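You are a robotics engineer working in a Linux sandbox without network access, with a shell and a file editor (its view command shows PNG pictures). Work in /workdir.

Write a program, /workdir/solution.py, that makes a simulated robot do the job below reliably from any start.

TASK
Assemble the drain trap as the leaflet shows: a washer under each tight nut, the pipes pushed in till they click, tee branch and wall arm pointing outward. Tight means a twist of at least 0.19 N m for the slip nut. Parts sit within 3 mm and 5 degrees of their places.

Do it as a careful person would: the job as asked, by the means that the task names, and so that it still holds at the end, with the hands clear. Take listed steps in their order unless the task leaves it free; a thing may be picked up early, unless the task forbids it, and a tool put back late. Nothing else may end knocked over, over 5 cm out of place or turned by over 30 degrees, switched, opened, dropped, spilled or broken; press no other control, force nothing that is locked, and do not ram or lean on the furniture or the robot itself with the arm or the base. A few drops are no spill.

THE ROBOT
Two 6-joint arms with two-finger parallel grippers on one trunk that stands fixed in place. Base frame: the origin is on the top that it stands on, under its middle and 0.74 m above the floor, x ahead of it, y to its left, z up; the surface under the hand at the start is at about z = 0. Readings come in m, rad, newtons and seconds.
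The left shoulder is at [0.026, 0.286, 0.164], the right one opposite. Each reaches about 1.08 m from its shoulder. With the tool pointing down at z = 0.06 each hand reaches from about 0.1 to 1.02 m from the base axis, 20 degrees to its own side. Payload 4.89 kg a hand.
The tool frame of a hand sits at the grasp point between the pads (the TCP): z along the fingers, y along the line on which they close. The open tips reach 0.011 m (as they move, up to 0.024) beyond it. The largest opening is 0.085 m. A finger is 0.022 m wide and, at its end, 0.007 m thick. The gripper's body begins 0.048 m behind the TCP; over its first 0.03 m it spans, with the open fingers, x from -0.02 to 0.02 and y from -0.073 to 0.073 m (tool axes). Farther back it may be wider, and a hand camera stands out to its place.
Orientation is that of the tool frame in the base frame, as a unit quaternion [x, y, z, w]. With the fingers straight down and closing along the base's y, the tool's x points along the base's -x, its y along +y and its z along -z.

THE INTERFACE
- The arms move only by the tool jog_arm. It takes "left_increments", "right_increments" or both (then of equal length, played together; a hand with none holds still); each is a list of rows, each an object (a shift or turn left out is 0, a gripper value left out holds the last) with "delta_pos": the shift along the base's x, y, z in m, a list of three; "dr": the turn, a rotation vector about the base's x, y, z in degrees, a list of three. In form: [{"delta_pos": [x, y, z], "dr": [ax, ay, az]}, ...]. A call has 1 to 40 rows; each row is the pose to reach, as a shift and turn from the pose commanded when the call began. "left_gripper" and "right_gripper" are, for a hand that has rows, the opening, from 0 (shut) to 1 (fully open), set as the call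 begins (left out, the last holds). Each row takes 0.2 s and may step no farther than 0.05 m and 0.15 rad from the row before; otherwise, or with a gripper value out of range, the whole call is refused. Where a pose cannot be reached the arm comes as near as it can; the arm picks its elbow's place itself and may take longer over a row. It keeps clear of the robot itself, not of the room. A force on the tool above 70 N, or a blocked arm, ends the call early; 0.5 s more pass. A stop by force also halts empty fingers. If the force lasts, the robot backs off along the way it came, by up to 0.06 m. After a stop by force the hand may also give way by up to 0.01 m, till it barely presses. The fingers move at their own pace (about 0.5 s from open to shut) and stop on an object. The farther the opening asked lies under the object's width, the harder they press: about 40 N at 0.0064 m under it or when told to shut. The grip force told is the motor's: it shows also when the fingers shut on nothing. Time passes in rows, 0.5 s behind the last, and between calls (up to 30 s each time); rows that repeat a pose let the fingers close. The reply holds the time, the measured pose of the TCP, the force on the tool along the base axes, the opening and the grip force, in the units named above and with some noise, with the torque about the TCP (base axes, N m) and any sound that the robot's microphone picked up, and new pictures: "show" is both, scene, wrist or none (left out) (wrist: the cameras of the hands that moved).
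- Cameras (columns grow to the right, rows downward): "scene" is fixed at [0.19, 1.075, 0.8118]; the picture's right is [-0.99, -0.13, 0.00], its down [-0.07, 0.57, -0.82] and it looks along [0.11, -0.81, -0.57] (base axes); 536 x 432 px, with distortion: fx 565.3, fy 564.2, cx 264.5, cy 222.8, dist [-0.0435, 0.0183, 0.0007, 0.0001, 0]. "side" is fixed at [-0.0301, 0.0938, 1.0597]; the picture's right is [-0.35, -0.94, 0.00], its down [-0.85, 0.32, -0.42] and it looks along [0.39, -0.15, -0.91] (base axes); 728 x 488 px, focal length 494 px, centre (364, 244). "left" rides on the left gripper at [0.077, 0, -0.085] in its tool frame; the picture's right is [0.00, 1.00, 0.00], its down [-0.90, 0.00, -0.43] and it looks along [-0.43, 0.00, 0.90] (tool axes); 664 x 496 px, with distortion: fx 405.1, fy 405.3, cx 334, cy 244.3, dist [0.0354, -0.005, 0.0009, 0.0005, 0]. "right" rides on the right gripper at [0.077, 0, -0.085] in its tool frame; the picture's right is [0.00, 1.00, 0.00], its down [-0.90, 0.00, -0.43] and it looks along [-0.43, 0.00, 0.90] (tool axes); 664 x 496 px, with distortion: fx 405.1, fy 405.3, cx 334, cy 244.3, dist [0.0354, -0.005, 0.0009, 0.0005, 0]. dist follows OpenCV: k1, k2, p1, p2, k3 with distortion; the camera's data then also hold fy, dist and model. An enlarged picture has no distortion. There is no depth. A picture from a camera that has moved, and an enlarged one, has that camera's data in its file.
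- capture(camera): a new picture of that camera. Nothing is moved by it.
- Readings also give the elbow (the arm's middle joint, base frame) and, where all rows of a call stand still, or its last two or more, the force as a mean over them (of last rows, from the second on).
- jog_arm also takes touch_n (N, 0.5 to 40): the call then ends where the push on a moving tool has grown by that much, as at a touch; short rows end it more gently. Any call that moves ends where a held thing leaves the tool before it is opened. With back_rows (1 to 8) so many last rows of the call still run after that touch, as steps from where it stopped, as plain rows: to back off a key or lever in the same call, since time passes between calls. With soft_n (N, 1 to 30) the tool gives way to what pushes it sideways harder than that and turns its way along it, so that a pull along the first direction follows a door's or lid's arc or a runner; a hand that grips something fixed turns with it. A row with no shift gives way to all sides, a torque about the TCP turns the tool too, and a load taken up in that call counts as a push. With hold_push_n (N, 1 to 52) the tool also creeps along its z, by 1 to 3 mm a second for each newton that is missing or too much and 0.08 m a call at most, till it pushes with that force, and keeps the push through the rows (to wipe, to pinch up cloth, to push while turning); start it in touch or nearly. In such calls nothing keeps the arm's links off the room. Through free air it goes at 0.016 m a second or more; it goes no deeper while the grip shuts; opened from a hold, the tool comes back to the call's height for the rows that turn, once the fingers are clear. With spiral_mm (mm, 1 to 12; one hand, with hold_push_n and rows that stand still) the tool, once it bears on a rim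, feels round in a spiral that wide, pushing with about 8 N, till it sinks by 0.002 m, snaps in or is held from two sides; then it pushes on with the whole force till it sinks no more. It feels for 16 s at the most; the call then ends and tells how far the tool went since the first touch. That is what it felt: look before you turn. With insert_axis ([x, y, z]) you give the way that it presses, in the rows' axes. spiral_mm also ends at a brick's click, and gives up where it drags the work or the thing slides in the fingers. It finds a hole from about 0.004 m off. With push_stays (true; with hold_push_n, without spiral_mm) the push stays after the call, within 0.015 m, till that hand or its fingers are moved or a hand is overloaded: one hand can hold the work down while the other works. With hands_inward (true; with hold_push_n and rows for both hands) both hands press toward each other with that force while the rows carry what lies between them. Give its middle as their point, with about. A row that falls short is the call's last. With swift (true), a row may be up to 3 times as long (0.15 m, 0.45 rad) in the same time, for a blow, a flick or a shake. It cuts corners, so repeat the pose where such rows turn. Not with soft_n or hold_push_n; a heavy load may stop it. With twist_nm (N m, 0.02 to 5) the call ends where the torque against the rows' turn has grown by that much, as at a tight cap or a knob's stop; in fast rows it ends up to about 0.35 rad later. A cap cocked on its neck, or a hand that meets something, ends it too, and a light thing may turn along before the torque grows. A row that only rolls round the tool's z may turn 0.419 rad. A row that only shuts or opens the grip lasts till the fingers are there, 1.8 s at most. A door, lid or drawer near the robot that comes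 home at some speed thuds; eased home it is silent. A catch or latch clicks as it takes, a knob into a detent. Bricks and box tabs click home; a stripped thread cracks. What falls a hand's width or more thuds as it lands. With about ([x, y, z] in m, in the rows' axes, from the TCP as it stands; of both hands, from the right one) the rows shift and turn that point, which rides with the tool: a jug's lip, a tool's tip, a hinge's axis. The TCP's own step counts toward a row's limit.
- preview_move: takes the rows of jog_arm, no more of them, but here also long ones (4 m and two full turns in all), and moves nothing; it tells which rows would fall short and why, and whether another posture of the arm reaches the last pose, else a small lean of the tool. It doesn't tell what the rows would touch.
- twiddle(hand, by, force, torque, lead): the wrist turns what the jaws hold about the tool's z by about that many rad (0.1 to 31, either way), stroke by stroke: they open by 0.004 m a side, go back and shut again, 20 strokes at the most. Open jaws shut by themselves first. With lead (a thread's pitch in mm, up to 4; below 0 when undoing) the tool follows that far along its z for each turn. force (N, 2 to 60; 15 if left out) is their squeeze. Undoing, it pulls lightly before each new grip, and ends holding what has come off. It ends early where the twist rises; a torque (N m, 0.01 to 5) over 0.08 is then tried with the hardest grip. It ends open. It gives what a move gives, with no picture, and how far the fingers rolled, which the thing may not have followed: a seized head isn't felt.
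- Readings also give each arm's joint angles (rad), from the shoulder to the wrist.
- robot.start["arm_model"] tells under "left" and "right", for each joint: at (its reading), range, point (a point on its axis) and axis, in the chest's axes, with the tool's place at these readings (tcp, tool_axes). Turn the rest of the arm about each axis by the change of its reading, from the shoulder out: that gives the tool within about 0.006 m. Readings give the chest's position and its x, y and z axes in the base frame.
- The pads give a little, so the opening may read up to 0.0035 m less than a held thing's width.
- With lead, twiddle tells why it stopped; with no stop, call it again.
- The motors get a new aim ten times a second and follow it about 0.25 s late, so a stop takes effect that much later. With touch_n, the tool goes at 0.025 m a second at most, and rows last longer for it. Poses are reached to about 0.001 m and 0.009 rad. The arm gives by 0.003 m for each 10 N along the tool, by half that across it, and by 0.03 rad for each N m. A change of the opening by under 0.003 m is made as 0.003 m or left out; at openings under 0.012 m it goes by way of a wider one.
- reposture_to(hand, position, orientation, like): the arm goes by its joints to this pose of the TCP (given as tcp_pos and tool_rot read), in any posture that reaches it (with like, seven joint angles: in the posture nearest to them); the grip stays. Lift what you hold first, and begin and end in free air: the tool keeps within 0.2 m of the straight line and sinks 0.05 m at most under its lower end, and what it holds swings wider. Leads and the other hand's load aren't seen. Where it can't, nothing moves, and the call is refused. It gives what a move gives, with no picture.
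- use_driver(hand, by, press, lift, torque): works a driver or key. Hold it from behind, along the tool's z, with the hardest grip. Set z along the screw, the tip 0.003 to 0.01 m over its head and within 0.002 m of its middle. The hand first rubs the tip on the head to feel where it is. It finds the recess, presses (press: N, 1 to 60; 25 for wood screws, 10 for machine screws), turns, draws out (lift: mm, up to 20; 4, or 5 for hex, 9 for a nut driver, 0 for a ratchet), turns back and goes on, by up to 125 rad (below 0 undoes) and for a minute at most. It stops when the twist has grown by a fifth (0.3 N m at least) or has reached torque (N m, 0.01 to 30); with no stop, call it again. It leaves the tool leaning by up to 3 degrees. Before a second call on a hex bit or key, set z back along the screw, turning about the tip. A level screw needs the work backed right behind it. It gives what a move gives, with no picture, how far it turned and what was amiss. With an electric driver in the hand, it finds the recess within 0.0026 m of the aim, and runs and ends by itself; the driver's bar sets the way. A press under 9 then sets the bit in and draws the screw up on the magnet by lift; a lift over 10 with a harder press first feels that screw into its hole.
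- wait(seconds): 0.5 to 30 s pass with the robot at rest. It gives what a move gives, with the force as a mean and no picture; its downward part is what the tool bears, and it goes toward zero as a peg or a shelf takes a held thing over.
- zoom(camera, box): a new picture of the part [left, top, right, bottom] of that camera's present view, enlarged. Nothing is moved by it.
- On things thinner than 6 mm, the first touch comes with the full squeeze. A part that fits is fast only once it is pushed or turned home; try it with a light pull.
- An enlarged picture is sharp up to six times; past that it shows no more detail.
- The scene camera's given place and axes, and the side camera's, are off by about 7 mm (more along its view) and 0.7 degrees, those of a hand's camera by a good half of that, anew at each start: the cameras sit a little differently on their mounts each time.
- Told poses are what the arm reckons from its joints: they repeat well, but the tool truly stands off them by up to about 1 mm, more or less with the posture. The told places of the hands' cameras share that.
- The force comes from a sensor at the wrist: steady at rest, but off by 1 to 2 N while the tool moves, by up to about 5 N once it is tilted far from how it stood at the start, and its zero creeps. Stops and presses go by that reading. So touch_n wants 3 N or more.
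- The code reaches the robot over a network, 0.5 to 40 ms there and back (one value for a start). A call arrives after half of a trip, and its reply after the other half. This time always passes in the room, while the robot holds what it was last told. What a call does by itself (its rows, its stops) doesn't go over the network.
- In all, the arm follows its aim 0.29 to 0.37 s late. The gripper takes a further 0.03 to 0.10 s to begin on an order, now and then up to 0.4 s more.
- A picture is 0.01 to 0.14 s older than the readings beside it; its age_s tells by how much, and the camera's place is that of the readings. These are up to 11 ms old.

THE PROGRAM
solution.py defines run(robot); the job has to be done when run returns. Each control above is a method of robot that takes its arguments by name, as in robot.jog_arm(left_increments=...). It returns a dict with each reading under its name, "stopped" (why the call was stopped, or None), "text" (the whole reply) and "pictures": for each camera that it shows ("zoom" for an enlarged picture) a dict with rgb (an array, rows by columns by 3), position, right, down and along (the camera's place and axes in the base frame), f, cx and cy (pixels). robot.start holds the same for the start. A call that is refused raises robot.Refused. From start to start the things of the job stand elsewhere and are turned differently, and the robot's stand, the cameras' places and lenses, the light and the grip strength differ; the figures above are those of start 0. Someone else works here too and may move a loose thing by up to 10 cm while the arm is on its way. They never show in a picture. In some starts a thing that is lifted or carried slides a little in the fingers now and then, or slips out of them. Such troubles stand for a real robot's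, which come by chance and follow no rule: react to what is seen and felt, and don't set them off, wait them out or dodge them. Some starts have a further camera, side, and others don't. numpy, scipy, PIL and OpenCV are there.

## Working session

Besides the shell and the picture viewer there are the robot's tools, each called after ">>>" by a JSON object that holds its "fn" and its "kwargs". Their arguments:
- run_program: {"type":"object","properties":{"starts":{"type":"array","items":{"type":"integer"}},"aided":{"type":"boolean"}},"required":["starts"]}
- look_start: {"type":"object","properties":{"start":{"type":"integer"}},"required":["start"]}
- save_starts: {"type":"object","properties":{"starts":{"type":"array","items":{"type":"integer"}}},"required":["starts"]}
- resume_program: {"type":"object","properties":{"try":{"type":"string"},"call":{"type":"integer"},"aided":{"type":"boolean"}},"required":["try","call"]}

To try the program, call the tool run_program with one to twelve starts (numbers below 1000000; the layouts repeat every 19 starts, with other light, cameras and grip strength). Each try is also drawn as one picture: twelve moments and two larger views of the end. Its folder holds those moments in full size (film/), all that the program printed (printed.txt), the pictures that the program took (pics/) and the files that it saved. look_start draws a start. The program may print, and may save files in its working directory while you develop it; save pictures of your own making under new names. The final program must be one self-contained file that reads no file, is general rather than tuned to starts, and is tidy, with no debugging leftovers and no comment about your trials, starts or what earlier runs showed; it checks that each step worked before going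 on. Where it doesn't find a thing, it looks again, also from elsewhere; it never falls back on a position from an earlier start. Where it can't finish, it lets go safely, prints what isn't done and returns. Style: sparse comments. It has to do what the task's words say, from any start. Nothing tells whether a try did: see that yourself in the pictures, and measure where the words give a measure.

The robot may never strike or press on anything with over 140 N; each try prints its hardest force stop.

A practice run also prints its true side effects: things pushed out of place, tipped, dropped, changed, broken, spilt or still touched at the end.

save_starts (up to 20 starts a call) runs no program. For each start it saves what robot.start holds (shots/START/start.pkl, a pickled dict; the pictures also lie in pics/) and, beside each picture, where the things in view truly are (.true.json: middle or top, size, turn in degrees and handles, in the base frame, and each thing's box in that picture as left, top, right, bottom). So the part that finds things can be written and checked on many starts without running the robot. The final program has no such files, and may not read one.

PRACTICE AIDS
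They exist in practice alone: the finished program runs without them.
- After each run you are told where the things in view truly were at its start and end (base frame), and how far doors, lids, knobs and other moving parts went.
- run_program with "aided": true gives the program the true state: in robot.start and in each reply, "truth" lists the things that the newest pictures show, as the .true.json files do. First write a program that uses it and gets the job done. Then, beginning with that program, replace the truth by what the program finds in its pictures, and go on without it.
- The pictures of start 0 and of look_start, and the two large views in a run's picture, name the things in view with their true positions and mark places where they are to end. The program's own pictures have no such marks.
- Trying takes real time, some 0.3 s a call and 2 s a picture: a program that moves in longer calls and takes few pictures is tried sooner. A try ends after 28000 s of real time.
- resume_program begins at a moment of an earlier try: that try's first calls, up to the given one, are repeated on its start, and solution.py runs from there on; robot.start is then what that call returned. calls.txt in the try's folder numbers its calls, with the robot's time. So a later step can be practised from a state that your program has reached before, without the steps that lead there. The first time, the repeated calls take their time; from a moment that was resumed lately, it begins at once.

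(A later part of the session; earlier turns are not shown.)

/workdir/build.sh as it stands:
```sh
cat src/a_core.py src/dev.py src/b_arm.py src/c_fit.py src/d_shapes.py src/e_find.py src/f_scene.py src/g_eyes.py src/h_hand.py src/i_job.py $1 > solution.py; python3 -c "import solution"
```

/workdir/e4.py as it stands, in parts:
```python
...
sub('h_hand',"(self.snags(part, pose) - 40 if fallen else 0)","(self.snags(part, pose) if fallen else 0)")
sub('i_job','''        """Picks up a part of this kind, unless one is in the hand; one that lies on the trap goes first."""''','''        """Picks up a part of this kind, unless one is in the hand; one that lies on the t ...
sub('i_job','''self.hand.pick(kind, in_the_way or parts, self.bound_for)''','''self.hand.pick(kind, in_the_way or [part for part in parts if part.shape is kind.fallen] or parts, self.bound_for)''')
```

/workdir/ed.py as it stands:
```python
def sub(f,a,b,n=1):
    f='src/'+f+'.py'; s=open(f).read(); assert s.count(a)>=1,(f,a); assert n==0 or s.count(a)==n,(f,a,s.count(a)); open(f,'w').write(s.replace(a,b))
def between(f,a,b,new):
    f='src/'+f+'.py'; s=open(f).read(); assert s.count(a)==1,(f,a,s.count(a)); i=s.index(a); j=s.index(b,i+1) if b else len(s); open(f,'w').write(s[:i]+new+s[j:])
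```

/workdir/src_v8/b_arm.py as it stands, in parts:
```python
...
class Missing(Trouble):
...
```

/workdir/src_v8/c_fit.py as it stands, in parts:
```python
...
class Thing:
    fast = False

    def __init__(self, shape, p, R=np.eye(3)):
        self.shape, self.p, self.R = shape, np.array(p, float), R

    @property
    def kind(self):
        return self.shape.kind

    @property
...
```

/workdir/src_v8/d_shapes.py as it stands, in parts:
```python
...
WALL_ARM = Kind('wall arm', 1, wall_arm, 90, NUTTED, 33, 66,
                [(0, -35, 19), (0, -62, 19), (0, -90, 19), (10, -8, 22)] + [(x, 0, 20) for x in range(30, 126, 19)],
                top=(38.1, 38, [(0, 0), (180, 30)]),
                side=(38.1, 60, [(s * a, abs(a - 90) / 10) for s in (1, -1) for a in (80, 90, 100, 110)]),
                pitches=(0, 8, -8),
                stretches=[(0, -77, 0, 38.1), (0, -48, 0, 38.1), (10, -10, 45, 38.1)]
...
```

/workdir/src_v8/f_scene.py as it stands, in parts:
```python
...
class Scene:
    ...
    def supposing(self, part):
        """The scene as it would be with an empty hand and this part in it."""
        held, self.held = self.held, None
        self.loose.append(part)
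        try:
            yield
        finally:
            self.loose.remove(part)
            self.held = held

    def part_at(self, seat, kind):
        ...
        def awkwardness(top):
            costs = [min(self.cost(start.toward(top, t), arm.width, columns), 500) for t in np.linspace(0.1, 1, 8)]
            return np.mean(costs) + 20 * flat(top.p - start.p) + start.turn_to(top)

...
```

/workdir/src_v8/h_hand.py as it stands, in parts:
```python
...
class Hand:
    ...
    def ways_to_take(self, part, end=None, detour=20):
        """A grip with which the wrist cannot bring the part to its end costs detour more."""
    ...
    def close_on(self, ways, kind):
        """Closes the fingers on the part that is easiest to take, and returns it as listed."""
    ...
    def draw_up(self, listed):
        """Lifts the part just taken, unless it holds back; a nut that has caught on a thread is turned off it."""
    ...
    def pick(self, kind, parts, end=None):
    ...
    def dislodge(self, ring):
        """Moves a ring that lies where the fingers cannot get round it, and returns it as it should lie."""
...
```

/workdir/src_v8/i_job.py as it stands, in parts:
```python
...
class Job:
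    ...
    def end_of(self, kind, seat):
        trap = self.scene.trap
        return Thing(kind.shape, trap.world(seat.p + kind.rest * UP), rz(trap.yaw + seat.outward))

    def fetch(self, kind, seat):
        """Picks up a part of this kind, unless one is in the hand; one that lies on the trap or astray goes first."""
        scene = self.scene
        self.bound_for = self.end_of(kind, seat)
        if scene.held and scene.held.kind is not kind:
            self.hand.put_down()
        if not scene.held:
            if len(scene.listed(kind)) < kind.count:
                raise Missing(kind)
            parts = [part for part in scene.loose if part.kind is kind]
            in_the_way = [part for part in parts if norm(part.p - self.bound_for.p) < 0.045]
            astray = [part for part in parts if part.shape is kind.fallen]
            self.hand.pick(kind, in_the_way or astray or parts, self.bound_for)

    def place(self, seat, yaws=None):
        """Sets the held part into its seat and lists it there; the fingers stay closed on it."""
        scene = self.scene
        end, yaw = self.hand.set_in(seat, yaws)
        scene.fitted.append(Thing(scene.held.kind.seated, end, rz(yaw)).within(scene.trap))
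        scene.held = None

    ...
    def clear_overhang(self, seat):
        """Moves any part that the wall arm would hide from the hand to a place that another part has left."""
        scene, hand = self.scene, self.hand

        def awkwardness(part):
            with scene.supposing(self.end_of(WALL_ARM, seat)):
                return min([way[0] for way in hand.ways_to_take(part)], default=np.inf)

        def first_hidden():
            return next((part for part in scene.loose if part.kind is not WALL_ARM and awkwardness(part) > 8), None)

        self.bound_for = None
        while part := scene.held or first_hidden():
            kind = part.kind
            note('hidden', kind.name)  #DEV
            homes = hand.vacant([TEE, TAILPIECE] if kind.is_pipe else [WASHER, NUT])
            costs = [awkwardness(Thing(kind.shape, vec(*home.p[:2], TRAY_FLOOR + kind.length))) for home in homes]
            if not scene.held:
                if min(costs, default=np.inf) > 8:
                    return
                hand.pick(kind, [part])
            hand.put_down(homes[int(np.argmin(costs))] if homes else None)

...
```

```bash
cd /workdir && cat src/h_hand.py
```

```text
def holding(held, part, near_yaw):
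    """The tool pose at which a part that sits in the hand like held stands like part."""
    R = part.R @ held.R.T
    return Pose.of(part.p - R @ held.p, R, near_yaw)


class Grip:
    """How a part sits in the hand. A makeshift grip only serves to lay the part down anew."""

    def __init__(self, held, width, play, sideways, makeshift):
        self.held, self.width, self.play, self.sideways, self.makeshift = held, width, play, sideways, makeshift
        self.on_top = not (sideways or makeshift)

    def on(self, part, near_yaw=0.0):
        return holding(self.held, part, near_yaw)


def grip_round(kind, offset, pitch=0):
    """The hand is turned round the part's axis by offset and pitched against it (degrees).
    Past 45 degrees it takes the part from the side, past 90 from below."""
    sideways, inverted = 45 < abs(pitch) <= 90, abs(pitch) > 90
    width, bite = np.array((kind.side if sideways else kind.top)[:2]) * MM
    c, s = np.cos(np.radians(pitch)), abs(np.sin(np.radians(pitch)))
    crossing = vec(-7 * MM * np.sign(pitch) * c, 0, tip_reach(width) - 10 * MM * s * s)
    bite += 6.5 * MM * min(s, 0.28)
    depth = bite - (11 - 7 * abs(c) + 10 * s * abs(c)) * s * MM
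    pose = Pose.pitched(-(kind.length - depth if inverted else depth) * UP, offset, pitch)
    held = Thing(kind.free, np.zeros(3)).within(pose.moved(-pose.R @ crossing))
    return Grip(held, width, min(bite / 3, 4 * MM), sideways, inverted or sideways and not kind.is_pipe)


def layings(held):
    """The hand's best pitches for laying the held part down, each after its cost: a pipe flat, and a ring either
    so that it settles upright or squarely on its edge."""
    def cost(pitch):
        part = held.on(Pose.pitched(np.zeros(3), 0, pitch)).righted()
        if part.kind.is_pipe:
            return abs(pitch) / 60 + 300 * (part.middle[2] - part.bottom)
        return abs(pitch) / 60 + (max(part.tilt - 20, 0) / 8 if part.tilt < ON_EDGE else 8 + (part.tilt - 90) ** 2 / 10)

    best = min(range(-60, 61, 2) if held.kind.is_pipe else range(-48, 67, 2), key=cost)
    return [(cost(pitch), pitch) for pitch in best * np.array([1, 0.8, 0.6])[:1 + 2 * (abs(best) > 30)]]


def makeshift_grips(part):
    """Grips across any straight stretch of a pipe that keep the hand clear of the rest of it, with their costs."""
    for x, z, slope, width in part.kind.stretches:
        along, width = part.R @ ry(slope)[:, 2], width * MM
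        balls = np.vstack([hand_balls(width + 2 * MM), hand_balls(part.kind.opening)])
        yaws = bearing(along) + np.arange(0, 360, 180 if flat(along) > 0.15 else 30)
        for yaw, pitch, roll in product(yaws, (-36, -18, 0, 18, 36), (0, -16, 16) if flat(along) > 0.7 else [0]):
            pose = Pose(part.world(vec(x, 0, z) * MM), yaw, rz(yaw)[:2, :2] @ (roll, pitch))
            pose = pose.moved(((6 if roll else 10) * MM - tip_reach(width)) * pose.R[:, 2])
            way = pose.world(balls[:, :3]) + np.arange(0, 0.1, 0.015)[:, None, None] * UP
            if np.all(part.distances(way) > balls[:, 3]):
                held = part.within(pose)
                cost = 16 + 15 * (part.tilt < 15) + abs(roll) / 4 + 60 * flat(pose.p - part.middle)
                yield Grip(held, width, 4 * MM, False, True), cost + layings(held)[0][0]


def grips_for(part):
    """The grips that suit a part as it lies, with their costs."""
    kind, pitches = part.kind, []
    if part.tilt < 70:
        pitches += [(pitch, kind.top, abs(pitch) / (8 if pitch > 0 else 4)) for pitch in kind.pitches]
    if kind.is_pipe and part.tilt < 140:
        pitches += [(pitch, kind.side, cost + 15 * (part.tilt < 30))
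                    for pitch, cost in ((55, 8), (65, 7), (75, 9), (90, 13))]
    if not kind.is_pipe and part.tilt > 30:
        pitches += [(pitch, kind.side, 8 + layings(grip_round(kind, 0, pitch).held)[0][0])
                    for pitch in (55, 70, 90, 110, 125, 140, 148, 156, -55, -70, -90, -105, -116, -124, -132)]
    grips = [(grip_round(kind, offset, pitch), cost + extra)
             for pitch, way, cost in pitches for offset, extra in way[2]]
    return grips + list(makeshift_grips(Thing(kind.fallen, part.p, part.R)))


class Hand:
    """Takes, carries and sets down parts."""

    def __init__(self, eyes):
        self.eyes, self.scene, self.arm = eyes, eyes.scene, eyes.arm
        self.kind, self.grip, self.gripped, self.shoves = WASHER, None, 0.0, 0

    def snags(self, part, pose):
        """The cost of what the close views of a fallen part show where the fingertips would come down."""
        x, y = np.mgrid[-13:14:2, 0:11:2].reshape(2, -1) * MM
        opening = part.kind.opening
        tips = [pose.world(np.column_stack([x, sign * (opening / 2 + y), 0 * x + tip_reach(opening)]))
                for sign in (1, -1)]
        return 30 * sum(roughness(part.pics[0], points, part) for points in tips)

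    def ways_to_take(self, part, end=None, detour=20):
        """A grip with which the wrist cannot bring the part to its end costs detour more."""
        scene, kind, fallen = self.scene, part.kind, part.shape is part.kind.fallen
        columns, at_end = scene.columns(part.p), scene.columns(end and end.p)
        for grip, cost in grips_for(part):
            pose = grip.on(part)
            if norm(pose.lean) > 66 or fingertips(pose, grip.width)[:, 2].min() < part.bottom + 2 * MM:
                continue
            cost += (norm(pose.lean) / 25) ** 2 + 20 * pose.R[2, 1] ** 2 + (self.snags(part, pose) if fallen else 0)
            for pose in pose.spun():
                extra = abs(pose.yaw + 60) / 200 + scene.cost(pose, kind.opening, columns)
                if extra < np.inf and end and kind.keyed and grip.on_top:
                    lasts = grip.on(end).spun() if detour < np.inf else [grip.on(end, pose.yaw)]
                    extra += min([scene.cost(last, kind.width, at_end) for last in lasts] + [detour])
                if extra < np.inf:
                    yield cost + extra, [scene.lifted(pose), pose], part, grip

    def close_on(self, ways, kind):
        """Closes the fingers on the part that is easiest to take, and returns it as listed."""
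        scene, arm, self.kind = self.scene, self.arm, kind
        _, (_, pose), listed, grip = scene.reach(ways, kind.opening)
        fallen = listed.shape is kind.fallen

        def sight(part, span, turn, least):
            measure = self.eyes.measure_loose if turn > 3 else self.eyes.measure
            seen = measure(part, span, turn * np.array([fallen, fallen, fallen or kind.keyed]))
            note('take', kind.name, show(arm.pose), 'part', show(seen))  #DEV
            if seen.share < least * seen.in_view:
                if listed in scene.loose:
                    scene.loose.remove(listed)
                raise Missing(kind, listed)
            part = seen if seen.share > 0.45 else part
            return part, grip.on(part, pose.yaw)

        part, pose = sight(listed, (8, 8, 3), 3 if fallen else 6, 0.35 if fallen else 0.5)
        arm.go(pose.at(arm.aim.p[2]))
        if not arm.move(pose, step=0.005, touch_n=6):
            short = arm.pose.p[2] - pose.p[2]
            note(' short', short * 1e3, arm.force, arm.torque.tolist())  #DEV
            if short > grip.play:
                scene.balked += list(fingertips(pose, kind.opening))
                arm.go(scene.lifted(arm.aim), step=0.01)
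                sight(part, (3, 3, 3), 2, 0.45)
                raise Trouble(f'the fingers cannot get round the {kind.name}')
            arm.shift(0.7 * MM * UP)
        elif norm(arm.pose.p - arm.aim.p) > 2.5 * MM:
            scene.balked.append(Posture(arm, arm.aim).wrist)
            raise Trouble(f'the {kind.name} is out of reach')
        part, pose = sight(part, (4, 4, 1), 1 if fallen else 2, 0.25)
        if flat(pose.p - arm.pose.p) > 0.9 * MM:
            arm.move(pose.at(arm.aim.p[2]), step=0.001, touch_n=6)
        arm.grip(grip.width - 0.012)
        note(' closed', show(arm.pose), arm.width * 1e3, arm.force, arm.reply['left_gripper_force'])  #DEV
        if abs(arm.width - grip.width) > 4 * MM:
            arm.grip(kind.opening)
            scene.balked += list(fingertips(pose, kind.opening))
            raise Trouble(f'the fingers have missed the {kind.name}')
        listed.p, listed.R = part.p, part.R
        scene.held = Thing(kind.free if grip.on_top else kind.fallen, part.p, part.R).within(arm.pose)
        scene.held.p[1] = grip.held.p[1]
        self.grip, self.gripped = grip, arm.width
        return listed

    def draw_up(self, listed):
        """Lifts the part just taken, unless it holds back; a nut that has caught on a thread is turned off it."""
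        arm = self.arm
        for step in (0.004, 0.001, 0.001):
            start = arm.aim
            if arm.shift(0.035 * UP, step=step, touch_n=10) or 'force on the tool' not in arm.stopped:
                break
            note(' caught', show(arm.pose))  #DEV
            arm.move(start, step=0.002)
            if listed.kind is NUT and self.grip.on_top:
                arm.twiddle(-8.0, -3.0)
                arm.grip(self.grip.width - 0.012)
        else:
            self.let_go()
            raise Trouble(f'the {listed.kind.name} is caught')
        self.scene.loose.remove(listed)
        if arm.stopped:
            raise Trouble('the arm was stopped on its way')

    def pick(self, kind, parts, end=None):
        ways = [way for part in parts for way in self.ways_to_take(part, end)]
        if not kind.is_pipe and min([way[0] for way in ways], default=np.inf) > 30 * (1 + self.shoves):
            self.shoves += 1
            hint = self.dislodge(parts[0])
            self.scene.loose.remove(parts[0])
            raise Missing(kind, hint)
        self.draw_up(self.close_on(ways, kind))
        self.scene.climb()
        if self.grip.makeshift:
            raise Missing(kind, self.lay_down())
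        if self.grip.sideways:
            self.eyes.measure_held(10)

    def has_part(self):
        return bool(self.scene.held) and self.arm.width > self.gripped - 8 * MM

    def vacant(self, kinds):
        """The places on the trays that parts of these kinds have left."""
        return [home for home in self.scene.homes if home.kind in kinds
                and all(part is not home and flat(part.middle - home.p) > 0.055 for part in self.scene.loose)]

    def lay_down(self):
        """Lays the held part down, to be taken anew, and returns it as it should lie."""
        scene, arm, held = self.scene, self.arm, self.scene.held
        columns, options = scene.columns(), []
        places = [(home.p[:2], 0) for home in self.vacant((NUT, WASHER))]
        places += [((x, y), 3) for x in (0.2, 0.28, 0.36) for y in np.arange(-0.2, 0.45, 0.06)]
        for (first, pitch), (place, second), yaw in product(layings(held), places, range(-270, 180, 20)):
            pose = Pose.pitched(np.zeros(3), yaw, pitch)
            part = held.on(pose).righted()
            on_edge = not part.kind.is_pipe and part.tilt >= ON_EDGE
            foot = vec(*place + 0.02 * on_edge * part.axis[:2], TRAY_FLOOR)
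            pose = pose.moved(foot - vec(*part.middle[:2], part.bottom))
            cost = first + second + scene.cost(pose, arm.width, columns, 0.025) + flat(pose.p - arm.aim.p)
            if cost < np.inf:
                way = [scene.lifted(pose), pose, self.drawn_back(pose), scene.lifted(self.drawn_back(pose))]
                if on_edge:
                    way += [Pose(vec(*place + d * part.axis[:2], 0.075), yaw) for d in (0.063, 0)]
                    cost += sum(scene.cost(stroke, 0, columns) for stroke in way[-2:])
                options.append((cost + scene.crowding(pose.moved(0.08 * UP)), way))
        pose = scene.reach(options)[1][1]
        if arm.move(pose.moved(0.02 * UP), step=0.005, touch_n=5):
            arm.move(pose.moved(-0.008 * UP), step=0.002, touch_n=3)
        part = held.on(arm.pose).righted()
        note(' laid', show(arm.pose), show(part), arm.stopped)  #DEV
        arm.shift(0.4 * MM * UP)
        self.let_go()
        if not part.kind.is_pipe and part.tilt >= ON_EDGE:
            with suppress(Trouble):
                return self.topple(part, [-1])
        return part

    def shove(self, ring, strokes, axis):
        """Draws the closed fingers, held about along the axis, through the best of the (cost, start, end) strokes."""
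        scene, arm, options = self.scene, self.arm, []
        columns = scene.columns(ring.p)
        for (cost, *points), yaw, pitch in product(strokes, range(-360, 181, 90), (0, 15, -15, 30, -30, 42, 55)):
            pose = Pose.pitched(np.zeros(3), wrap(bearing(points[1] - points[0])) + yaw, pitch)
            start, end = (pose.moved(point - tip_reach(0) * pose.R[:, 2]) for point in points)
            cost += 12 * norm(np.cross(axis, pose.R[:, 2])) + yaw % 180 / 45 + scene.cost(start, 0, columns, under=True)
            if cost < np.inf:
                over = start.moved(0.022 * UP)
                before, after = (pose.moved(-0.08 * pose.R[:, 2]) for pose in (over, end))
                cost += sum(scene.cost(pose, 0, columns, under=True) for pose in (over, end))
                cost += sum(scene.cost(pose, 0, columns) for pose in (before, after))
                options.append((cost, [scene.lifted(before), before, over, start, end, after], points))
        _, (_, before, over, start, end, after), points = scene.reach(options, 0.0)
        arm.go(before, step=0.02)
        arm.move(over, start, step=0.004, touch_n=4)
        if arm.pose.p[2] > start.p[2] + 0.008:
            scene.balked.append(Posture(arm, start).wrist)
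            note(' blocked', show(start), show(arm.pose))  #DEV
            arm.go(arm.aim.at(max(arm.aim.p[2], over.p[2])), before, step=0.01)
            raise Trouble(f'the fingers cannot get at the {ring.kind.name}')
        arm.shift(MM * UP)
        arm.move(end.at(arm.aim.p[2]), step=0.004, touch_n=5)
        note(' shoved', show(start), show(arm.pose), arm.stopped)  #DEV
        arm.move(arm.aim.moved(0.01 * UP), arm.aim.moved(after.p - end.p), step=0.01)
        scene.climb()
        return points

    def topple(self, ring, signs=(-1, 1)):
        """Tips over a ring that stands on its edge, best toward its lower end, and returns it as it should lie."""
        top, way = vec(*ring.middle[:2], ring.bottom + 0.8 * ring.kind.width), unit(ring.axis * [1, 1, 0])
        run_up = 0.033 + ring.kind.length / 2
        strokes = [(5 * (sign > 0), top - sign * run_up * way, top + sign * 0.022 * way) for sign in signs]
        start, end = self.shove(ring, strokes, UP)
        return Thing(ring.shape, vec(*(ring.middle + 0.03 * unit(end - start))[:2], ring.bottom + ring.kind.length))

    def dislodge(self, ring):
        """Moves a ring that lies where the fingers cannot get round it, and returns it as it should lie."""
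        if ON_EDGE < ring.tilt < 180 - ON_EDGE:
            return self.topple(ring)
        hole, columns = ring.middle - 0.2 * ring.kind.length * UP, self.scene.columns(ring.p)
        strokes = []
        for way in (0.065 * heading(yaw) for yaw in range(0, 360, 20)):
            poses = [Pose(ring.p + way + 0.01 * UP, yaw) for yaw in range(-150, 1, 30)]
            cramped = sum(self.scene.cost(pose, FULL_OPEN, columns, 0.03) > 3 for pose in poses)
            strokes.append((3 * cramped, hole, hole + way))
        start, end = self.shove(ring, strokes, ring.axis)
        return Thing(ring.shape, ring.p + 0.85 * (end - start), ring.R)

    def bring(self, end, yaws, aside):
        """Brings the held part upright over its end, or that far aside of it, at the best of the (yaw, cost) pairs."""
        scene, width, options = self.scene, self.arm.width, []
        columns, at_end = scene.columns(), scene.columns(end)
        for yaw, extra in yaws or [(yaw, 0) for yaw in range(0, 360, 20)]:
            for pose in holding(scene.held, Thing(None, end, rz(yaw)), 0).spun():
                cost = extra + scene.cost(pose, width, at_end) + abs(pose.yaw + 60) / 100
                if cost == np.inf:
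                    continue
                first = scene.lifted(pose.moved(aside * heading(pose.yaw)))
                way = [first, pose.at(max(first.p[2], scene.lifted(pose).p[2])), pose]
                cost += scene.cost(first, width, columns)
                with scene.supposing(scene.held.on(pose)):
                    way += [self.drawn_back(pose), scene.lifted(self.drawn_back(pose))]
                    cost += max(scene.cost(after, self.kind.opening, at_end) for after in way[-2:])
                options.append((cost, way, yaw))
        return scene.reach(options)[2]

    def lower(self, end, yaw, travel, ground):
        """Lowers the held part by travel to its end, feeling for the opening if it lands on a rim, but not so far that
        the fingertips would come below ground. Returns how much of that way is left."""
        scene, arm = self.scene, self.arm

        def above(height):
            return holding(scene.held, Thing(None, end + height * UP, rz(yaw)), arm.aim.yaw)

        def gap():
            if not self.has_part():
                raise Missing(scene.held.kind)
            note('  gap', (arm.pose.p - above(0).p) * 1e3, arm.force, bool(arm.stopped))  #DEV
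            return arm.pose.p[2] - above(0).p[2]

        arm.go(above(0).at(max(arm.aim.p[2], above(travel + 0.014).p[2])), above(travel + 0.014))
        self.eyes.measure_held(3)
        corners = above(0).world([(x, 0, tip_reach(arm.width)) for x in (-0.011, 0.011)])
        short = max(ground - corners[:, 2].min(), -0.005)
        if short > travel / 2:
            arm.move(above(short + 0.5 * MM), step=0.002, touch_n=3)
            return max(gap() - short - MM, 0)
        arm.go(above(travel + 0.003))
        for touch in (3, 5):
            touched = not arm.move(above(travel - 0.006), step=0.001, touch_n=touch)
            on_rim = touched and gap() > travel - min(0.004, travel / 2)
            if not on_rim:
                break
        if on_rim:
            arm.jog([arm.aim] * 3, hold_push_n=8, spiral_mm=3 + self.grip.sideways, insert_axis=[0, 0, -1])
            arm.move(above(0).moved(arm.pose.p - above(0).p), turn=0.02)
            note('  spiral', arm.reply['text'][-160:].replace('\n', ' | '))  #DEV
        elif not arm.stopped or gap() > 0.004:
            touched = not arm.move(above(short if self.kind.is_pipe else -0.004), step=0.002, touch_n=5)
            if not touched and (short < -0.004 or not self.kind.is_pipe):
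                gap()
                raise Shifted()
        return gap()

    def set_in(self, seat, yaws=None):
        """Sets the held part into its seat and keeps hold of it; returns where it is to end, and its yaw."""
        scene, kind = self.scene, self.scene.held.kind
        mouth = Thing(kind.mouth, scene.trap.world(seat.p))
        yaw = self.bring(mouth.p + kind.rest * UP, yaws, 0 if self.grip.sideways else 0.058)
        if not self.grip.sideways:
            held = [scene.held.on(self.arm.pose)]
            seen = self.eyes.measure(mouth, (8, 8, 1), others=held)
            note(' seat', show(self.arm.pose), show(seen), 'change', (seen.p - mouth.p) * 1e3)  #DEV
            if seen.share < 0.45:
                if kind is NUT and locate(seen.pics, Thing(SOCKET, mouth.p), held, (8, 8, 1)).share > 0.7:
                    scene.fitted.remove(scene.part_at(seat, WASHER))
                    raise Missing(WASHER)
                raise Shifted()
            mouth = seen
        axis = scene.held.axis
        if not self.eyes.measure_held(10) or axis @ scene.held.axis < np.cos(np.radians(12)):
            raise Trouble(f'the {kind.name} is askew in the fingers')
        end = mouth.p + kind.rest * UP
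        gap = self.lower(end, yaw, kind.travel, mouth.p[2] + {WASHER: 0, NUT: -0.02}.get(kind, NUT_TIGHT + MM))
        if gap > kind.travel - min(0.008, kind.travel / 2):
            raise Trouble(f'the {kind.name} does not go in')
        return end, yaw

    def drawn_back(self, pose):
        return pose.moved(-(0.05 if pose.sideways else self.kind.top[1] * MM + 0.02) * pose.R[:, 2])

    def let_go(self):
        scene, arm = self.scene, self.arm
        arm.resume()
        arm.grip(max(self.kind.opening, arm.width))
        scene.held = None
        if not arm.move(self.drawn_back(arm.aim), step=0.01):
            scene.climb()

    def put_down(self, home=None):
        """Sets the held part down at this place on a tray, else at the nearest free one of its kind."""
        scene, kind = self.scene, self.scene.held.kind
        if not self.grip.on_top:
            return self.eyes.search(kind, self.lay_down())
        home = home or min(self.vacant([kind]), key=lambda home: flat(home.p - self.arm.aim.p), default=None)
        if not home:
            raise Trouble(f'there is no room for the {kind.name}')
        end = vec(*home.p[:2], TRAY_FLOOR + kind.length)
        yaw = self.bring(end, [(home.yaw, 0)] * int(kind.keyed), 0.0)
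        self.eyes.measure_held(10)
        if not kind.is_pipe:
            lowest = holding(scene.held, Thing(None, end - 0.005 * UP, rz(yaw)), self.arm.aim.yaw)
            self.arm.move(lowest, step=0.004, touch_n=3)
        elif self.lower(end, yaw, 0.027, HOLDER_TOP + MM) > 0.012:
            raise Trouble(f'the {kind.name} cannot be set down')
        scene.loose.append(Thing(kind.shape, end, rz(yaw)))
        self.let_go()
```

View /workdir/runs/059_start251/film.png

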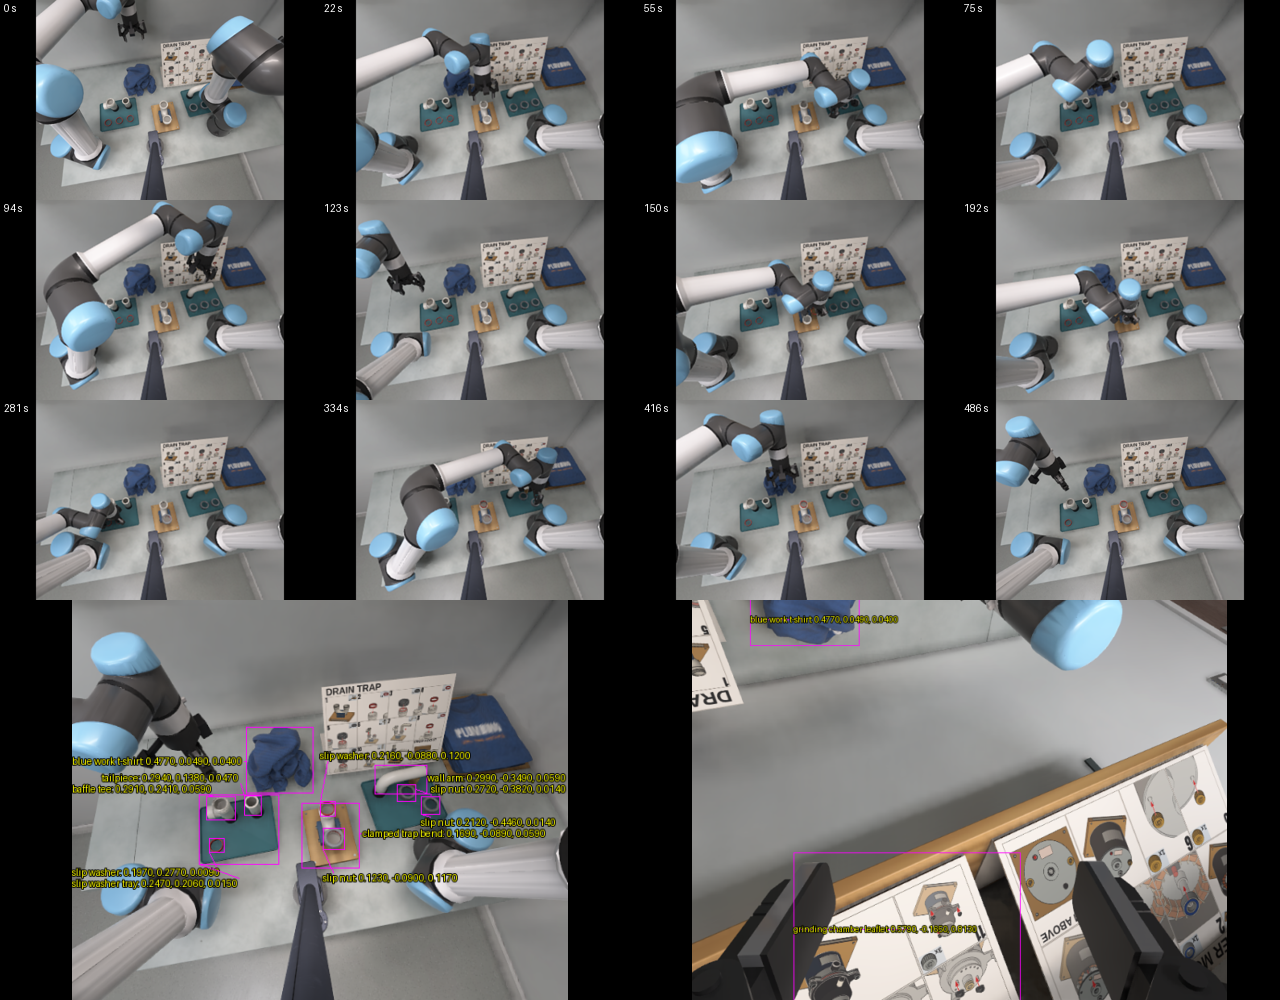

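```bash
cd /workdir && cat > /tmp/e.py <<'EOF'
from ed import *
sub('h_hand', '''        ways = [way for part in parts for way in self.ways_to_take(part, end)]
        if not kind.is_pipe and min([way[0] for way in ways], default=np.inf) > 30 * (1 + self.shoves):
            self.shoves += 1
            hint = self.dislodge(parts[0])
            self.scene.loose.remove(parts[0])
            raise Missing(kind, hint)
        self.draw_up(self.close_on(ways, kind))
''', '''        """Takes one of these parts. One that lies astray goes first, unless it is hard to take or has been tried."""
        ways = [way for part in parts for way in self.ways_to_take(part, end)]
        easy = [way for way in ways if way[0] < 30 * (1 + self.shoves)]
        if not (easy or kind.is_pipe):
            ring = parts[-1 - self.shoves % len(parts)]
            self.shoves += 1
            hint = self.dislodge(ring)
            self.scene.loose.remove(ring)
            raise Missing(kind, hint)
        astray = [way for way in easy if way[2].shape is kind.fallen and not way[2].tried]
        for _, _, part, _ in astray:
            part.tried = True
        self.draw_up(self.close_on(astray or ways, kind))
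''')
sub('c_fit', "    fast = False\n", "    fast = tried = False\n")
sub('i_job', '''            astray = [part for part in parts if part.shape is kind.fallen]
            self.hand.pick(kind, in_the_way or astray or parts, self.bound_for)''', '''            self.hand.pick(kind, in_the_way or parts, self.bound_for)''')
sub('i_job', 'one that lies on the trap or astray goes first.', 'one that lies on the trap goes first.')
sub('f_scene', '''        """The scene as it would be with an empty hand and this part in it."""
        held, self.held = self.held, None
        self.loose.append(part)
        try:
            yield
        finally:
            self.loose.remove(part)
            self.held = held
''', '''        """The scene as it would be with an empty hand and this part in its new place."""
        held, loose = self.held, self.loose
        self.held = None
        self.loose = [other for other in loose if other.kind is not part.kind or part.kind.count > 1] + [part]
        try:
            yield
        finally:
            self.held, self.loose = held, loose
''')
sub('i_job', '''        def awkwardness(part):
            with scene.supposing(self.end_of(WALL_ARM, seat)):
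                return min([way[0] for way in hand.ways_to_take(part)], default=np.inf)

        def first_hidden():
            return next((part for part in scene.loose if part.kind is not WALL_ARM and awkwardness(part) > 8), None)
''', '''        def cost_now(part):
            return min([way[0] for way in hand.ways_to_take(part)], default=np.inf)

        def cost_then(part):
            with scene.supposing(self.end_of(WALL_ARM, seat)):
                return cost_now(part)

        def first_hidden():
            parts = [part for part in scene.loose if part.kind is not WALL_ARM and cost_then(part) > 8]
            return next((part for part in parts if cost_then(part) > cost_now(part) + 1), None)
''')
sub('i_job', "costs = [awkwardness(Thing", "costs = [cost_then(Thing")
EOF
python3 /tmp/e.py && bash build.sh && cat gen.py; grep -n "jog_arm" runs/059_start251/calls.txt | awk -F: '$2+0>190 && $2+0<260' | head -40
```

```text
"""gen.py RUN NSTEPS_DONE 'extra code' -> x7.py : state rebuilt from the log"""
import sys, re, ast
run, done, extra = sys.argv[1], int(sys.argv[2]), sys.argv[3]
log = open(f'runs/{run}/log.txt').read().splitlines()
num = lambda s: [float(v) for v in re.findall(r'-?\d+\.?\d*', s)]
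cal = num(next(l for l in log if l.startswith('calibrated')))
trap = num(next(l for l in log if l.startswith('trap ')))
homes = [(m.group(1), num(m.group(2))[:4]) for l in log if (m := re.match(r'   ([a-z ]+) (\[.*)', l))]
model = re.search(r'^MODEL0 = .*', open('jbase.py').read(), re.M).group(0)
open('x7.py', 'w').write(f'''

{model}
def setup(robot):
    st = robot.start
    st.setdefault('arm_model', MODEL0); st.setdefault('pictures', {{}})
    for n in ('left', 'right'):
        if n not in st['pictures']: st['pictures'][n] = robot.capture(camera=n)['pictures'][n]
    job = Job(robot); scene = job.scene
    job.arm.mount[:] = np.append(np.array({cal[:3]}) * MM, np.radians({cal[3:6]}))
    scene.trap = Thing(BARE_TRAP, np.array({trap[:3]}) * MM, rz({trap[3]}))
    K = {{k.name: k for k in KINDS}}
    scene.homes = [Thing(K[n].shape, np.array(v[:3]) * MM, rz(v[3])) for n, v in {homes}]
    return job
def run(robot):
    job = setup(robot); scene = job.scene
    a, b, top = Seat(-46, 0, 180), Seat(46, 0, 0), Seat(-46, 86, 0)
    plan = [(WASHER, a), (NUT, a), (WASHER, b), (NUT, b), (TEE, a), (WALL_ARM, b), (WASHER, top), (NUT, top), (TAILPIECE, top)]
    for kind, seat in plan[:{done}]:
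        part = Thing(kind.seated, seat.p + (NUT_TIGHT if kind is NUT else kind.rest) * UP, rz(seat.outward)); part.fast = True
        scene.fitted.append(part)
    def at(*xy): return [h for h in scene.homes if any(flat(h.p[:2] - np.array(p) * MM) < 0.03 for p in xy)]
    try:
        {extra}
    except Exception:
        import traceback; print(traceback.format_exc())
    job.withdraw()
''')
191:191 318.2 s jog_arm
194:194 319.6 s jog_arm
195:195 321.5 s jog_arm
197:197 324.0 s jog_arm
200:200 328.8 s jog_arm
203:203 333.7 s jog_arm
204:204 336.8 s jog_arm
207:207 347.5 s jog_arm
214:214 360.8 s jog_arm
217:217 366.1 s jog_arm
220:220 376.1 s jog_arm
223:223 381.5 s jog_arm
226:226 392.0 s jog_arm
231:231 400.0 s jog_arm
234:234 405.5 s jog_arm
235:235 408.6 s jog_arm
238:238 412.8 s jog_arm
243:243 421.6 s jog_arm
249:249 431.9 s jog_arm
252:252 437.2 s jog_arm
```

>>> {"fn": "run_program", "kwargs": {"starts": [251]}}

```text
start 251: the program ran to its end; ended at 785 s after 421 calls; force stops 0; side effects: none; picture: runs/060_start251/film.png
truly, at the start (base frame, m): clamped trap bend middle [0.17, -0.09, 0.059], turned 2.0 degrees; slip washer middle [0.197, 0.277, 0.009], turned -88.0 degrees; slip washer middle [0.199, 0.205, 0.009], turned -88.0 degrees; slip washer middle [0.201, 0.133, 0.009], turned -88.0 degrees; slip nut middle [0.201, -0.289, 0.014], turned -86.0 degrees; slip nut middle [0.206, -0.368, 0.014], turned -86.0 degrees; baffle tee middle [0.291, 0.241, 0.059], turned -88.0 degrees; wall arm middle [0.299, -0.349, 0.059], turned -86.0 degrees; slip nut middle [0.212, -0.446, 0.014], turned -86.0 degrees; tailpiece middle [0.294, 0.138, 0.047], turned -88.0 degrees; blue work t-shirt middle [0.477, 0.049, 0.04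], its own corners (two of the hem, then the upper outer ends) [[0.36, 0.059, 0.002], [0.488, 0.067, 0.002], [0.377, -0.055, 0.002], [0.404, 0.119, 0.001]], the middle of its top edge [0.611, 0.025, 0.005], 13% lying open; folded work t-shirt middle [0.479, -0.721, 0.037], turned -89.0 degrees; folded work t-shirt middle [0.496, -0.716, 0.017], turned -91.0 degrees; shirt board middle [0.485, -0.717, 0.004], turned -90.0 degrees; drain trap leaflet middle [0.484, -0.338, 0.133], turned -92.0 degrees
truly, at the end (base frame, m): clamped trap bend middle [0.17, -0.088, 0.059], turned 0.0 degrees; slip washer middle [0.124, -0.088, 0.206], turned -89.0 degrees; slip washer middle [0.216, -0.087, 0.12], turned -110.0 degrees; slip washer middle [0.124, -0.088, 0.12], turned 170.0 degrees; slip nut middle [0.124, -0.088, 0.117], turned -80.0 degrees; slip nut middle [0.216, -0.088, 0.117], turned 160.0 degrees; baffle tee middle [0.11, -0.088, 0.149], turned 1.0 degrees; wall arm middle [0.274, -0.087, 0.149], turned 1.0 degrees; slip nut middle [0.124, -0.088, 0.203], turned 180.0 degrees; tailpiece middle [0.124, -0.088, 0.223], turned -83.0 degrees; slip washer tray middle [0.247, 0.206, 0.015], turned -88.0 degrees; grinding chamber leaflet middle [0.579, -0.165, 0.813], turned -90.0 degrees; blue work t-shirt middle [0.477, 0.049, 0.04], its own corners (two of the hem, then the upper outer ends) [[0.36, 0.059, 0.002], [0.488, 0.067, 0.002], [0.377, -0.055, 0.002], [0.404, 0.119, 0.001]], the middle of its top edge [0.611, 0.025, 0.005], 13% lying open
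```

```bash
cd /workdir && grep -E "==|TROUBLE|take|examined|hidden|short|  no " runs/060_start251/log.txt | cut -c1-150 | sed -n 9,60p
```

```text
take washer [229.8 125.6 151.6] y44.7 l[ 0.3 -1.1] part [229.9 125.8  13.5] y-0.0 t0.3 s0.97
take washer [229.8 125.5  30.5] y45.0 l[-0.1 -0.1] part [230.2 125.7  13.3] y-0.0 t0.2 s0.98
== nut on A t192 real 179
take slip nut [ 200.7 -287.5  159.2] y-60.1 l[ 0.1 -0.3] part [ 201.8 -288.3   22.1] y0.0 t0.0 s0.88
take slip nut [ 201.9 -288.4   27.6] y-60.1 l[0.1 0.2] part [ 201.6 -288.4   23.1] y-0.0 t0.0 s0.76
== washer on B t302 real 248
take washer [200.5 206.4 155.7] y-45.2 l[0.  0.1] part [198.8 206.1  13.6] y-0.0 t0.0 s0.94
take washer [199.1 206.2  30.2] y-45.2 l[0.  0.1] part [198.8 206.2  13.5] y-0.0 t0.0 s0.97
== nut on B t334 real 271
take slip nut [ 206.4 -366.9  158.9] y59.3 l[-0.2  0.3] part [ 207.  -366.2   22.3] y0.0 t0.0 s0.89
take slip nut [ 206.9 -366.    27.9] y59.9 l[-0.3 -0.2] part [ 207.  -365.7   22.9] y0.0 t0.0 s0.79
== tee t450 real 355
take tee [291.6 229.  156.2] y-44.2 l[0.  0.1] part [291.1 229.  114.5] y91.4 t0.0 s0.82
take tee [291.  228.9 114.1] y-43.7 l[0.  0.1] part [291.1 229.  114.4] y91.4 t0.0 s0.79
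take tee [124.5 -88.2 245.5] y45.6 l[-0.1 -0. ] part [124.5 -88.3 205.4] y-178.9 t0.0 s0.84
take tee [124.6 -88.  204.7] y46.2 l[-0.1 -0. ] part [124.5 -88.4 205.4] y-178.9 t0.0 s0.87
== room for the wall arm t515 real 411
== wall arm t515 real 411
take wall arm [ 295.7 -288.7  158.3] y-86.3 l[-0.2 -0.1] part [ 295.6 -288.8   94.8] y-86.3 t0.0 s1.00
take wall arm [ 295.5 -288.6   79.9] y-86.3 l[-0.2 -0.1] part [ 295.6 -289.7   94.8] y-86.4 t0.0 s0.64
take wall arm [214.3 -86.  247. ] y1.3 l[ 0.  -0.2] part [215.1 -87.  185.8] y1.3 t0.0 s0.89
take wall arm [215.2 -86.8 170.8] y1.3 l[0.1 0.2] part [215.1 -87.1 185.8] y1.6 t0.0 s0.44
== washer on the tee t584 real 463
take washer [198.6 279.5 161.8] y-59.9 l[14.  8.] part [196.9 278.6  13.9] y0.0 t0.0 s0.86
take washer [196.5 279.1  31.3] y-59.9 l[14.  8.] part [196.7 278.3  13.6] y0.0 t0.0 s0.94
== nut on the tee t618 real 485
  no [ 211.4 -446.1   27.4] y-165.0 l[ 0. -0.] cost 1.2 left hand would fall short: row 14, 15, 16 (row 14: the arm would meet the robot's body; short
take slip nut [ 207.4 -447.8  160.7] y29.9 l[-3.5  6.9] part [ 212.9 -445.1   21.9] y0.0 t0.0 s0.82
take slip nut [ 209.7 -446.8   27.9] y29.7 l[-4.   6.9] part [ 212.9 -445.    23. ] y0.0 t0.0 s0.92
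== tailpiece t734 real 567
take tailpiece [294.9 138.4 155.9] y-60.5 l[0.2 0. ] part [293.7 138.8  89.1] y-0.0 t0.0 s0.93
take tailpiece [293.9 138.4  95.1] y-60.0 l[0.1 0.1] part [293.7 138.5  89.1] y-0.0 t0.0 s0.93
```

```bash
cd /workdir && python3 gen.py 059_start251 3 'scene.loose = [h for h in scene.homes if h not in at((201,134),(200,206),(201,-288))]; [job.attempt(*s) for s in [(job.fit_nut, b), (job.fit_pipe, TEE, a), (job.clear_overhang, b), (job.fit_pipe, WALL_ARM, b), (job.fit_washer, top), (job.fit_nut, top), (job.fit_pipe, TAILPIECE, top)]]' && bash build.sh x7.py; sed -n 186,198p runs/059_start251/calls.txt
```

```text
186 301.6 s preview_move
187 307.3 s jog_arm
188 307.3 s zoom
189 308.7 s jog_arm
190 314.7 s jog_arm
191 318.2 s jog_arm
192 318.2 s zoom
193 318.3 s preview_move
194 319.6 s jog_arm
195 321.5 s jog_arm
196 321.7 s preview_move
197 324.0 s jog_arm
198 324.0 s zoom
```

>>> {"fn": "resume_program", "kwargs": {"try": "runs/059_start251", "call": 195}}

```text
start 251: the program ran to its end; ended at 857 s after 262 calls; force stops 0; side effects: none; picture: runs/061_start251/film.png
truly, at the start (base frame, m): clamped trap bend middle [0.17, -0.09, 0.059], turned 2.0 degrees; slip washer middle [0.197, 0.277, 0.009], turned -88.0 degrees; slip washer middle [0.199, 0.205, 0.009], turned -88.0 degrees; slip washer middle [0.201, 0.133, 0.009], turned -88.0 degrees; slip nut middle [0.201, -0.289, 0.014], turned -86.0 degrees; slip nut middle [0.206, -0.368, 0.014], turned -86.0 degrees; baffle tee middle [0.291, 0.241, 0.059], turned -88.0 degrees; wall arm middle [0.299, -0.349, 0.059], turned -86.0 degrees; slip nut middle [0.212, -0.446, 0.014], turned -86.0 degrees; tailpiece middle [0.294, 0.138, 0.047], turned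 -88.0 degrees; blue work t-shirt middle [0.477, 0.049, 0.04], its own corners (two of the hem, then the upper outer ends) [[0.36, 0.059, 0.002], [0.488, 0.067, 0.002], [0.377, -0.055, 0.002], [0.404, 0.119, 0.001]], the middle of its top edge [0.611, 0.025, 0.005], 13% lying open; folded work t-shirt middle [0.479, -0.721, 0.037], turned -89.0 degrees; folded work t-shirt middle [0.496, -0.716, 0.017], turned -91.0 degrees; shirt board middle [0.485, -0.717, 0.004], turned -90.0 degrees; drain trap leaflet middle [0.484, -0.338, 0.133], turned -92.0 degrees
truly, at the end (base frame, m): clamped trap bend middle [0.169, -0.088, 0.059], turned 1.0 degrees; slip washer middle [0.124, -0.089, 0.206], turned -89.0 degrees; slip washer middle [0.216, -0.087, 0.12], turned -109.0 degrees; slip washer middle [0.123, -0.088, 0.12], turned -89.0 degrees; slip nut middle [0.123, -0.089, 0.117], turned -80.0 degrees; slip nut middle [0.123, -0.089, 0.203], turned -83.0 degrees; baffle tee middle [0.11, -0.089, 0.149], turned 1.0 degrees; wall arm middle [0.273, -0.087, 0.149], turned 1.0 degrees; slip nut middle [0.215, -0.088, 0.117], turned -179.0 degrees; tailpiece middle [0.123, -0.089, 0.223], turned -82.0 degrees; slip washer tray middle [0.247, 0.206, 0.015], turned -88.0 degrees; grinding chamber leaflet middle [0.579, -0.165, 0.813], turned -90.0 degrees; blue work t-shirt middle [0.477, 0.049, 0.04], its own corners (two of the hem, then the upper outer ends) [[0.36, 0.059, 0.002], [0.488, 0.067, 0.002], [0.377, -0.055, 0.002], [0.404, 0.119, 0.001]], the middle of its top edge [0.611, 0.025, 0.005], 13% lying open
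```

```bash
cd /workdir && grep -E "==|TROUBLE|take|examined|glance|hidden|short|  no " runs/061_start251/log.txt | cut -c1-170 | head -50
```

```text
take slip nut [ 206.4 -367.   151.6] y59.8 l[ 0. -0.] part [ 213.6 -368.4   21.9] y-0.0 t0.0 s0.01
TROUBLE t324 the slip nut is not to be found
  glance slip nut 1 [ 206.5 -367.2   21.6] y0.0 t0.0 s0.00 -> [ 174.9 -389.6   28.9] y139.4 t97.5 s0.48
  examined slip nut [ 173.1 -392.3    5.1] y179.9 t103.5 s0.22
  glance slip nut 1 [ 186.4 -118.7   23.7] y-0.0 t0.0 s0.33 -> [ 183.6 -123.2   -1.3] y-145.3 t172.6 s0.28
  glance slip nut 1 [ 216.2 -112.3   23.7] y-0.0 t0.0 s0.28 -> [ 217.9 -110.1   28. ] y-118.9 t172.6 s0.34
  glance slip nut 1 [201.4 270.4  23.6] y0.0 t0.0 s0.29 -> [197.3 299.2 -15.2] y84.2 t2.1 s0.06
  glance slip nut 1 [ 272.  -381.1   21.1] y0.0 t0.0 s0.45 -> [ 273.6 -383.6   14.1] y-49.4 t4.7 s0.55
  glance slip nut 1 [219.4 -24.7  26.8] y0.0 t0.0 s0.29 -> [217.8 -20.8  15.7] y25.3 t144.9 s0.30
  examined slip nut [ 272.9 -380.5   24.5] y0.0 t0.9 s0.60
  no [ 211.7 -446.2   28.4] y-210.0 l[ 0. -0.] cost 1.5 left hand would fall short: row 12, 13, 14 (row 12: the arm would meet the robot's body; short by 0.022 m and 0.12
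take slip nut [ 208.  -448.5  151.3] y30.2 l[-3.9  7. ] part [ 212.6 -445.    22.8] y-0.0 t0.0 s0.83
take slip nut [ 209.4 -446.9   29.5] y30.2 l[-3.9  7. ] part [ 212.4 -445.    23.3] y-0.0 t0.0 s0.93
take tee [291.  229.1 156.6] y-44.0 l[ 0.4 -0. ] part [291.  229.1 115. ] y91.4 t0.0 s0.79
take tee [291.1 229.  114.3] y-43.7 l[ 0. -0.] part [290.8 229.4 114.8] y91.4 t0.0 s0.83
take tee [123.7 -88.7 245.9] y45.8 l[ 0. -0.] part [123.9 -88.3 205.6] y-179.1 t0.0 s0.81
take tee [123.7 -88.2 205.2] y45.8 l[ 0. -0.] part [123.6 -88.5 205.8] y-179.1 t0.0 s0.87
take wall arm [ 295.  -290.3  158.5] y-86.4 l[ 0.  -0.2] part [ 295.7 -288.6   95.1] y-86.3 t0.0 s1.00
take wall arm [ 295.8 -288.9   79.8] y-86.4 l[ 0.  -0.2] part [ 295.4 -289.2   95.1] y-86.3 t0.0 s0.63
take wall arm [215.  -86.5 249.3] y1.3 l[ 0. -0.] part [215.2 -86.4 186.4] y1.3 t0.0 s0.91
take wall arm [215.7 -86.2 171.5] y1.3 l[ 0. -0.] part [215.2 -86.2 186.4] y1.4 t0.0 s0.47
take washer [197.8 279.9 161.6] y-59.7 l[13.6  8.1] part [197.1 278.4  14.6] y-0.0 t0.0 s0.87
take washer [196.7 279.2  31.8] y-60.2 l[13.8  8. ] part [196.8 278.5  14.1] y0.0 t0.0 s0.95
take slip nut [ 273.3 -380.9  159. ] y-60.2 l[0.8 0.9] part [ 272.9 -380.7   23.5] y0.0 t0.7 s0.80
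take slip nut [ 273.2 -380.4   29.2] y-59.8 l[0.6 0.2] part [ 272.7 -380.8   24. ] y0.0 t0.3 s0.71
take tailpiece [294.  138.7 155.9] y-60.8 l[ 0.  -0.2] part [293.6 139.   89.2] y0.0 t0.0 s0.94
take tailpiece [293.6 138.8  95.3] y-60.3 l[ 0.  -0.2] part [293.7 138.8  89.5] y-0.0 t0.0 s0.90
```

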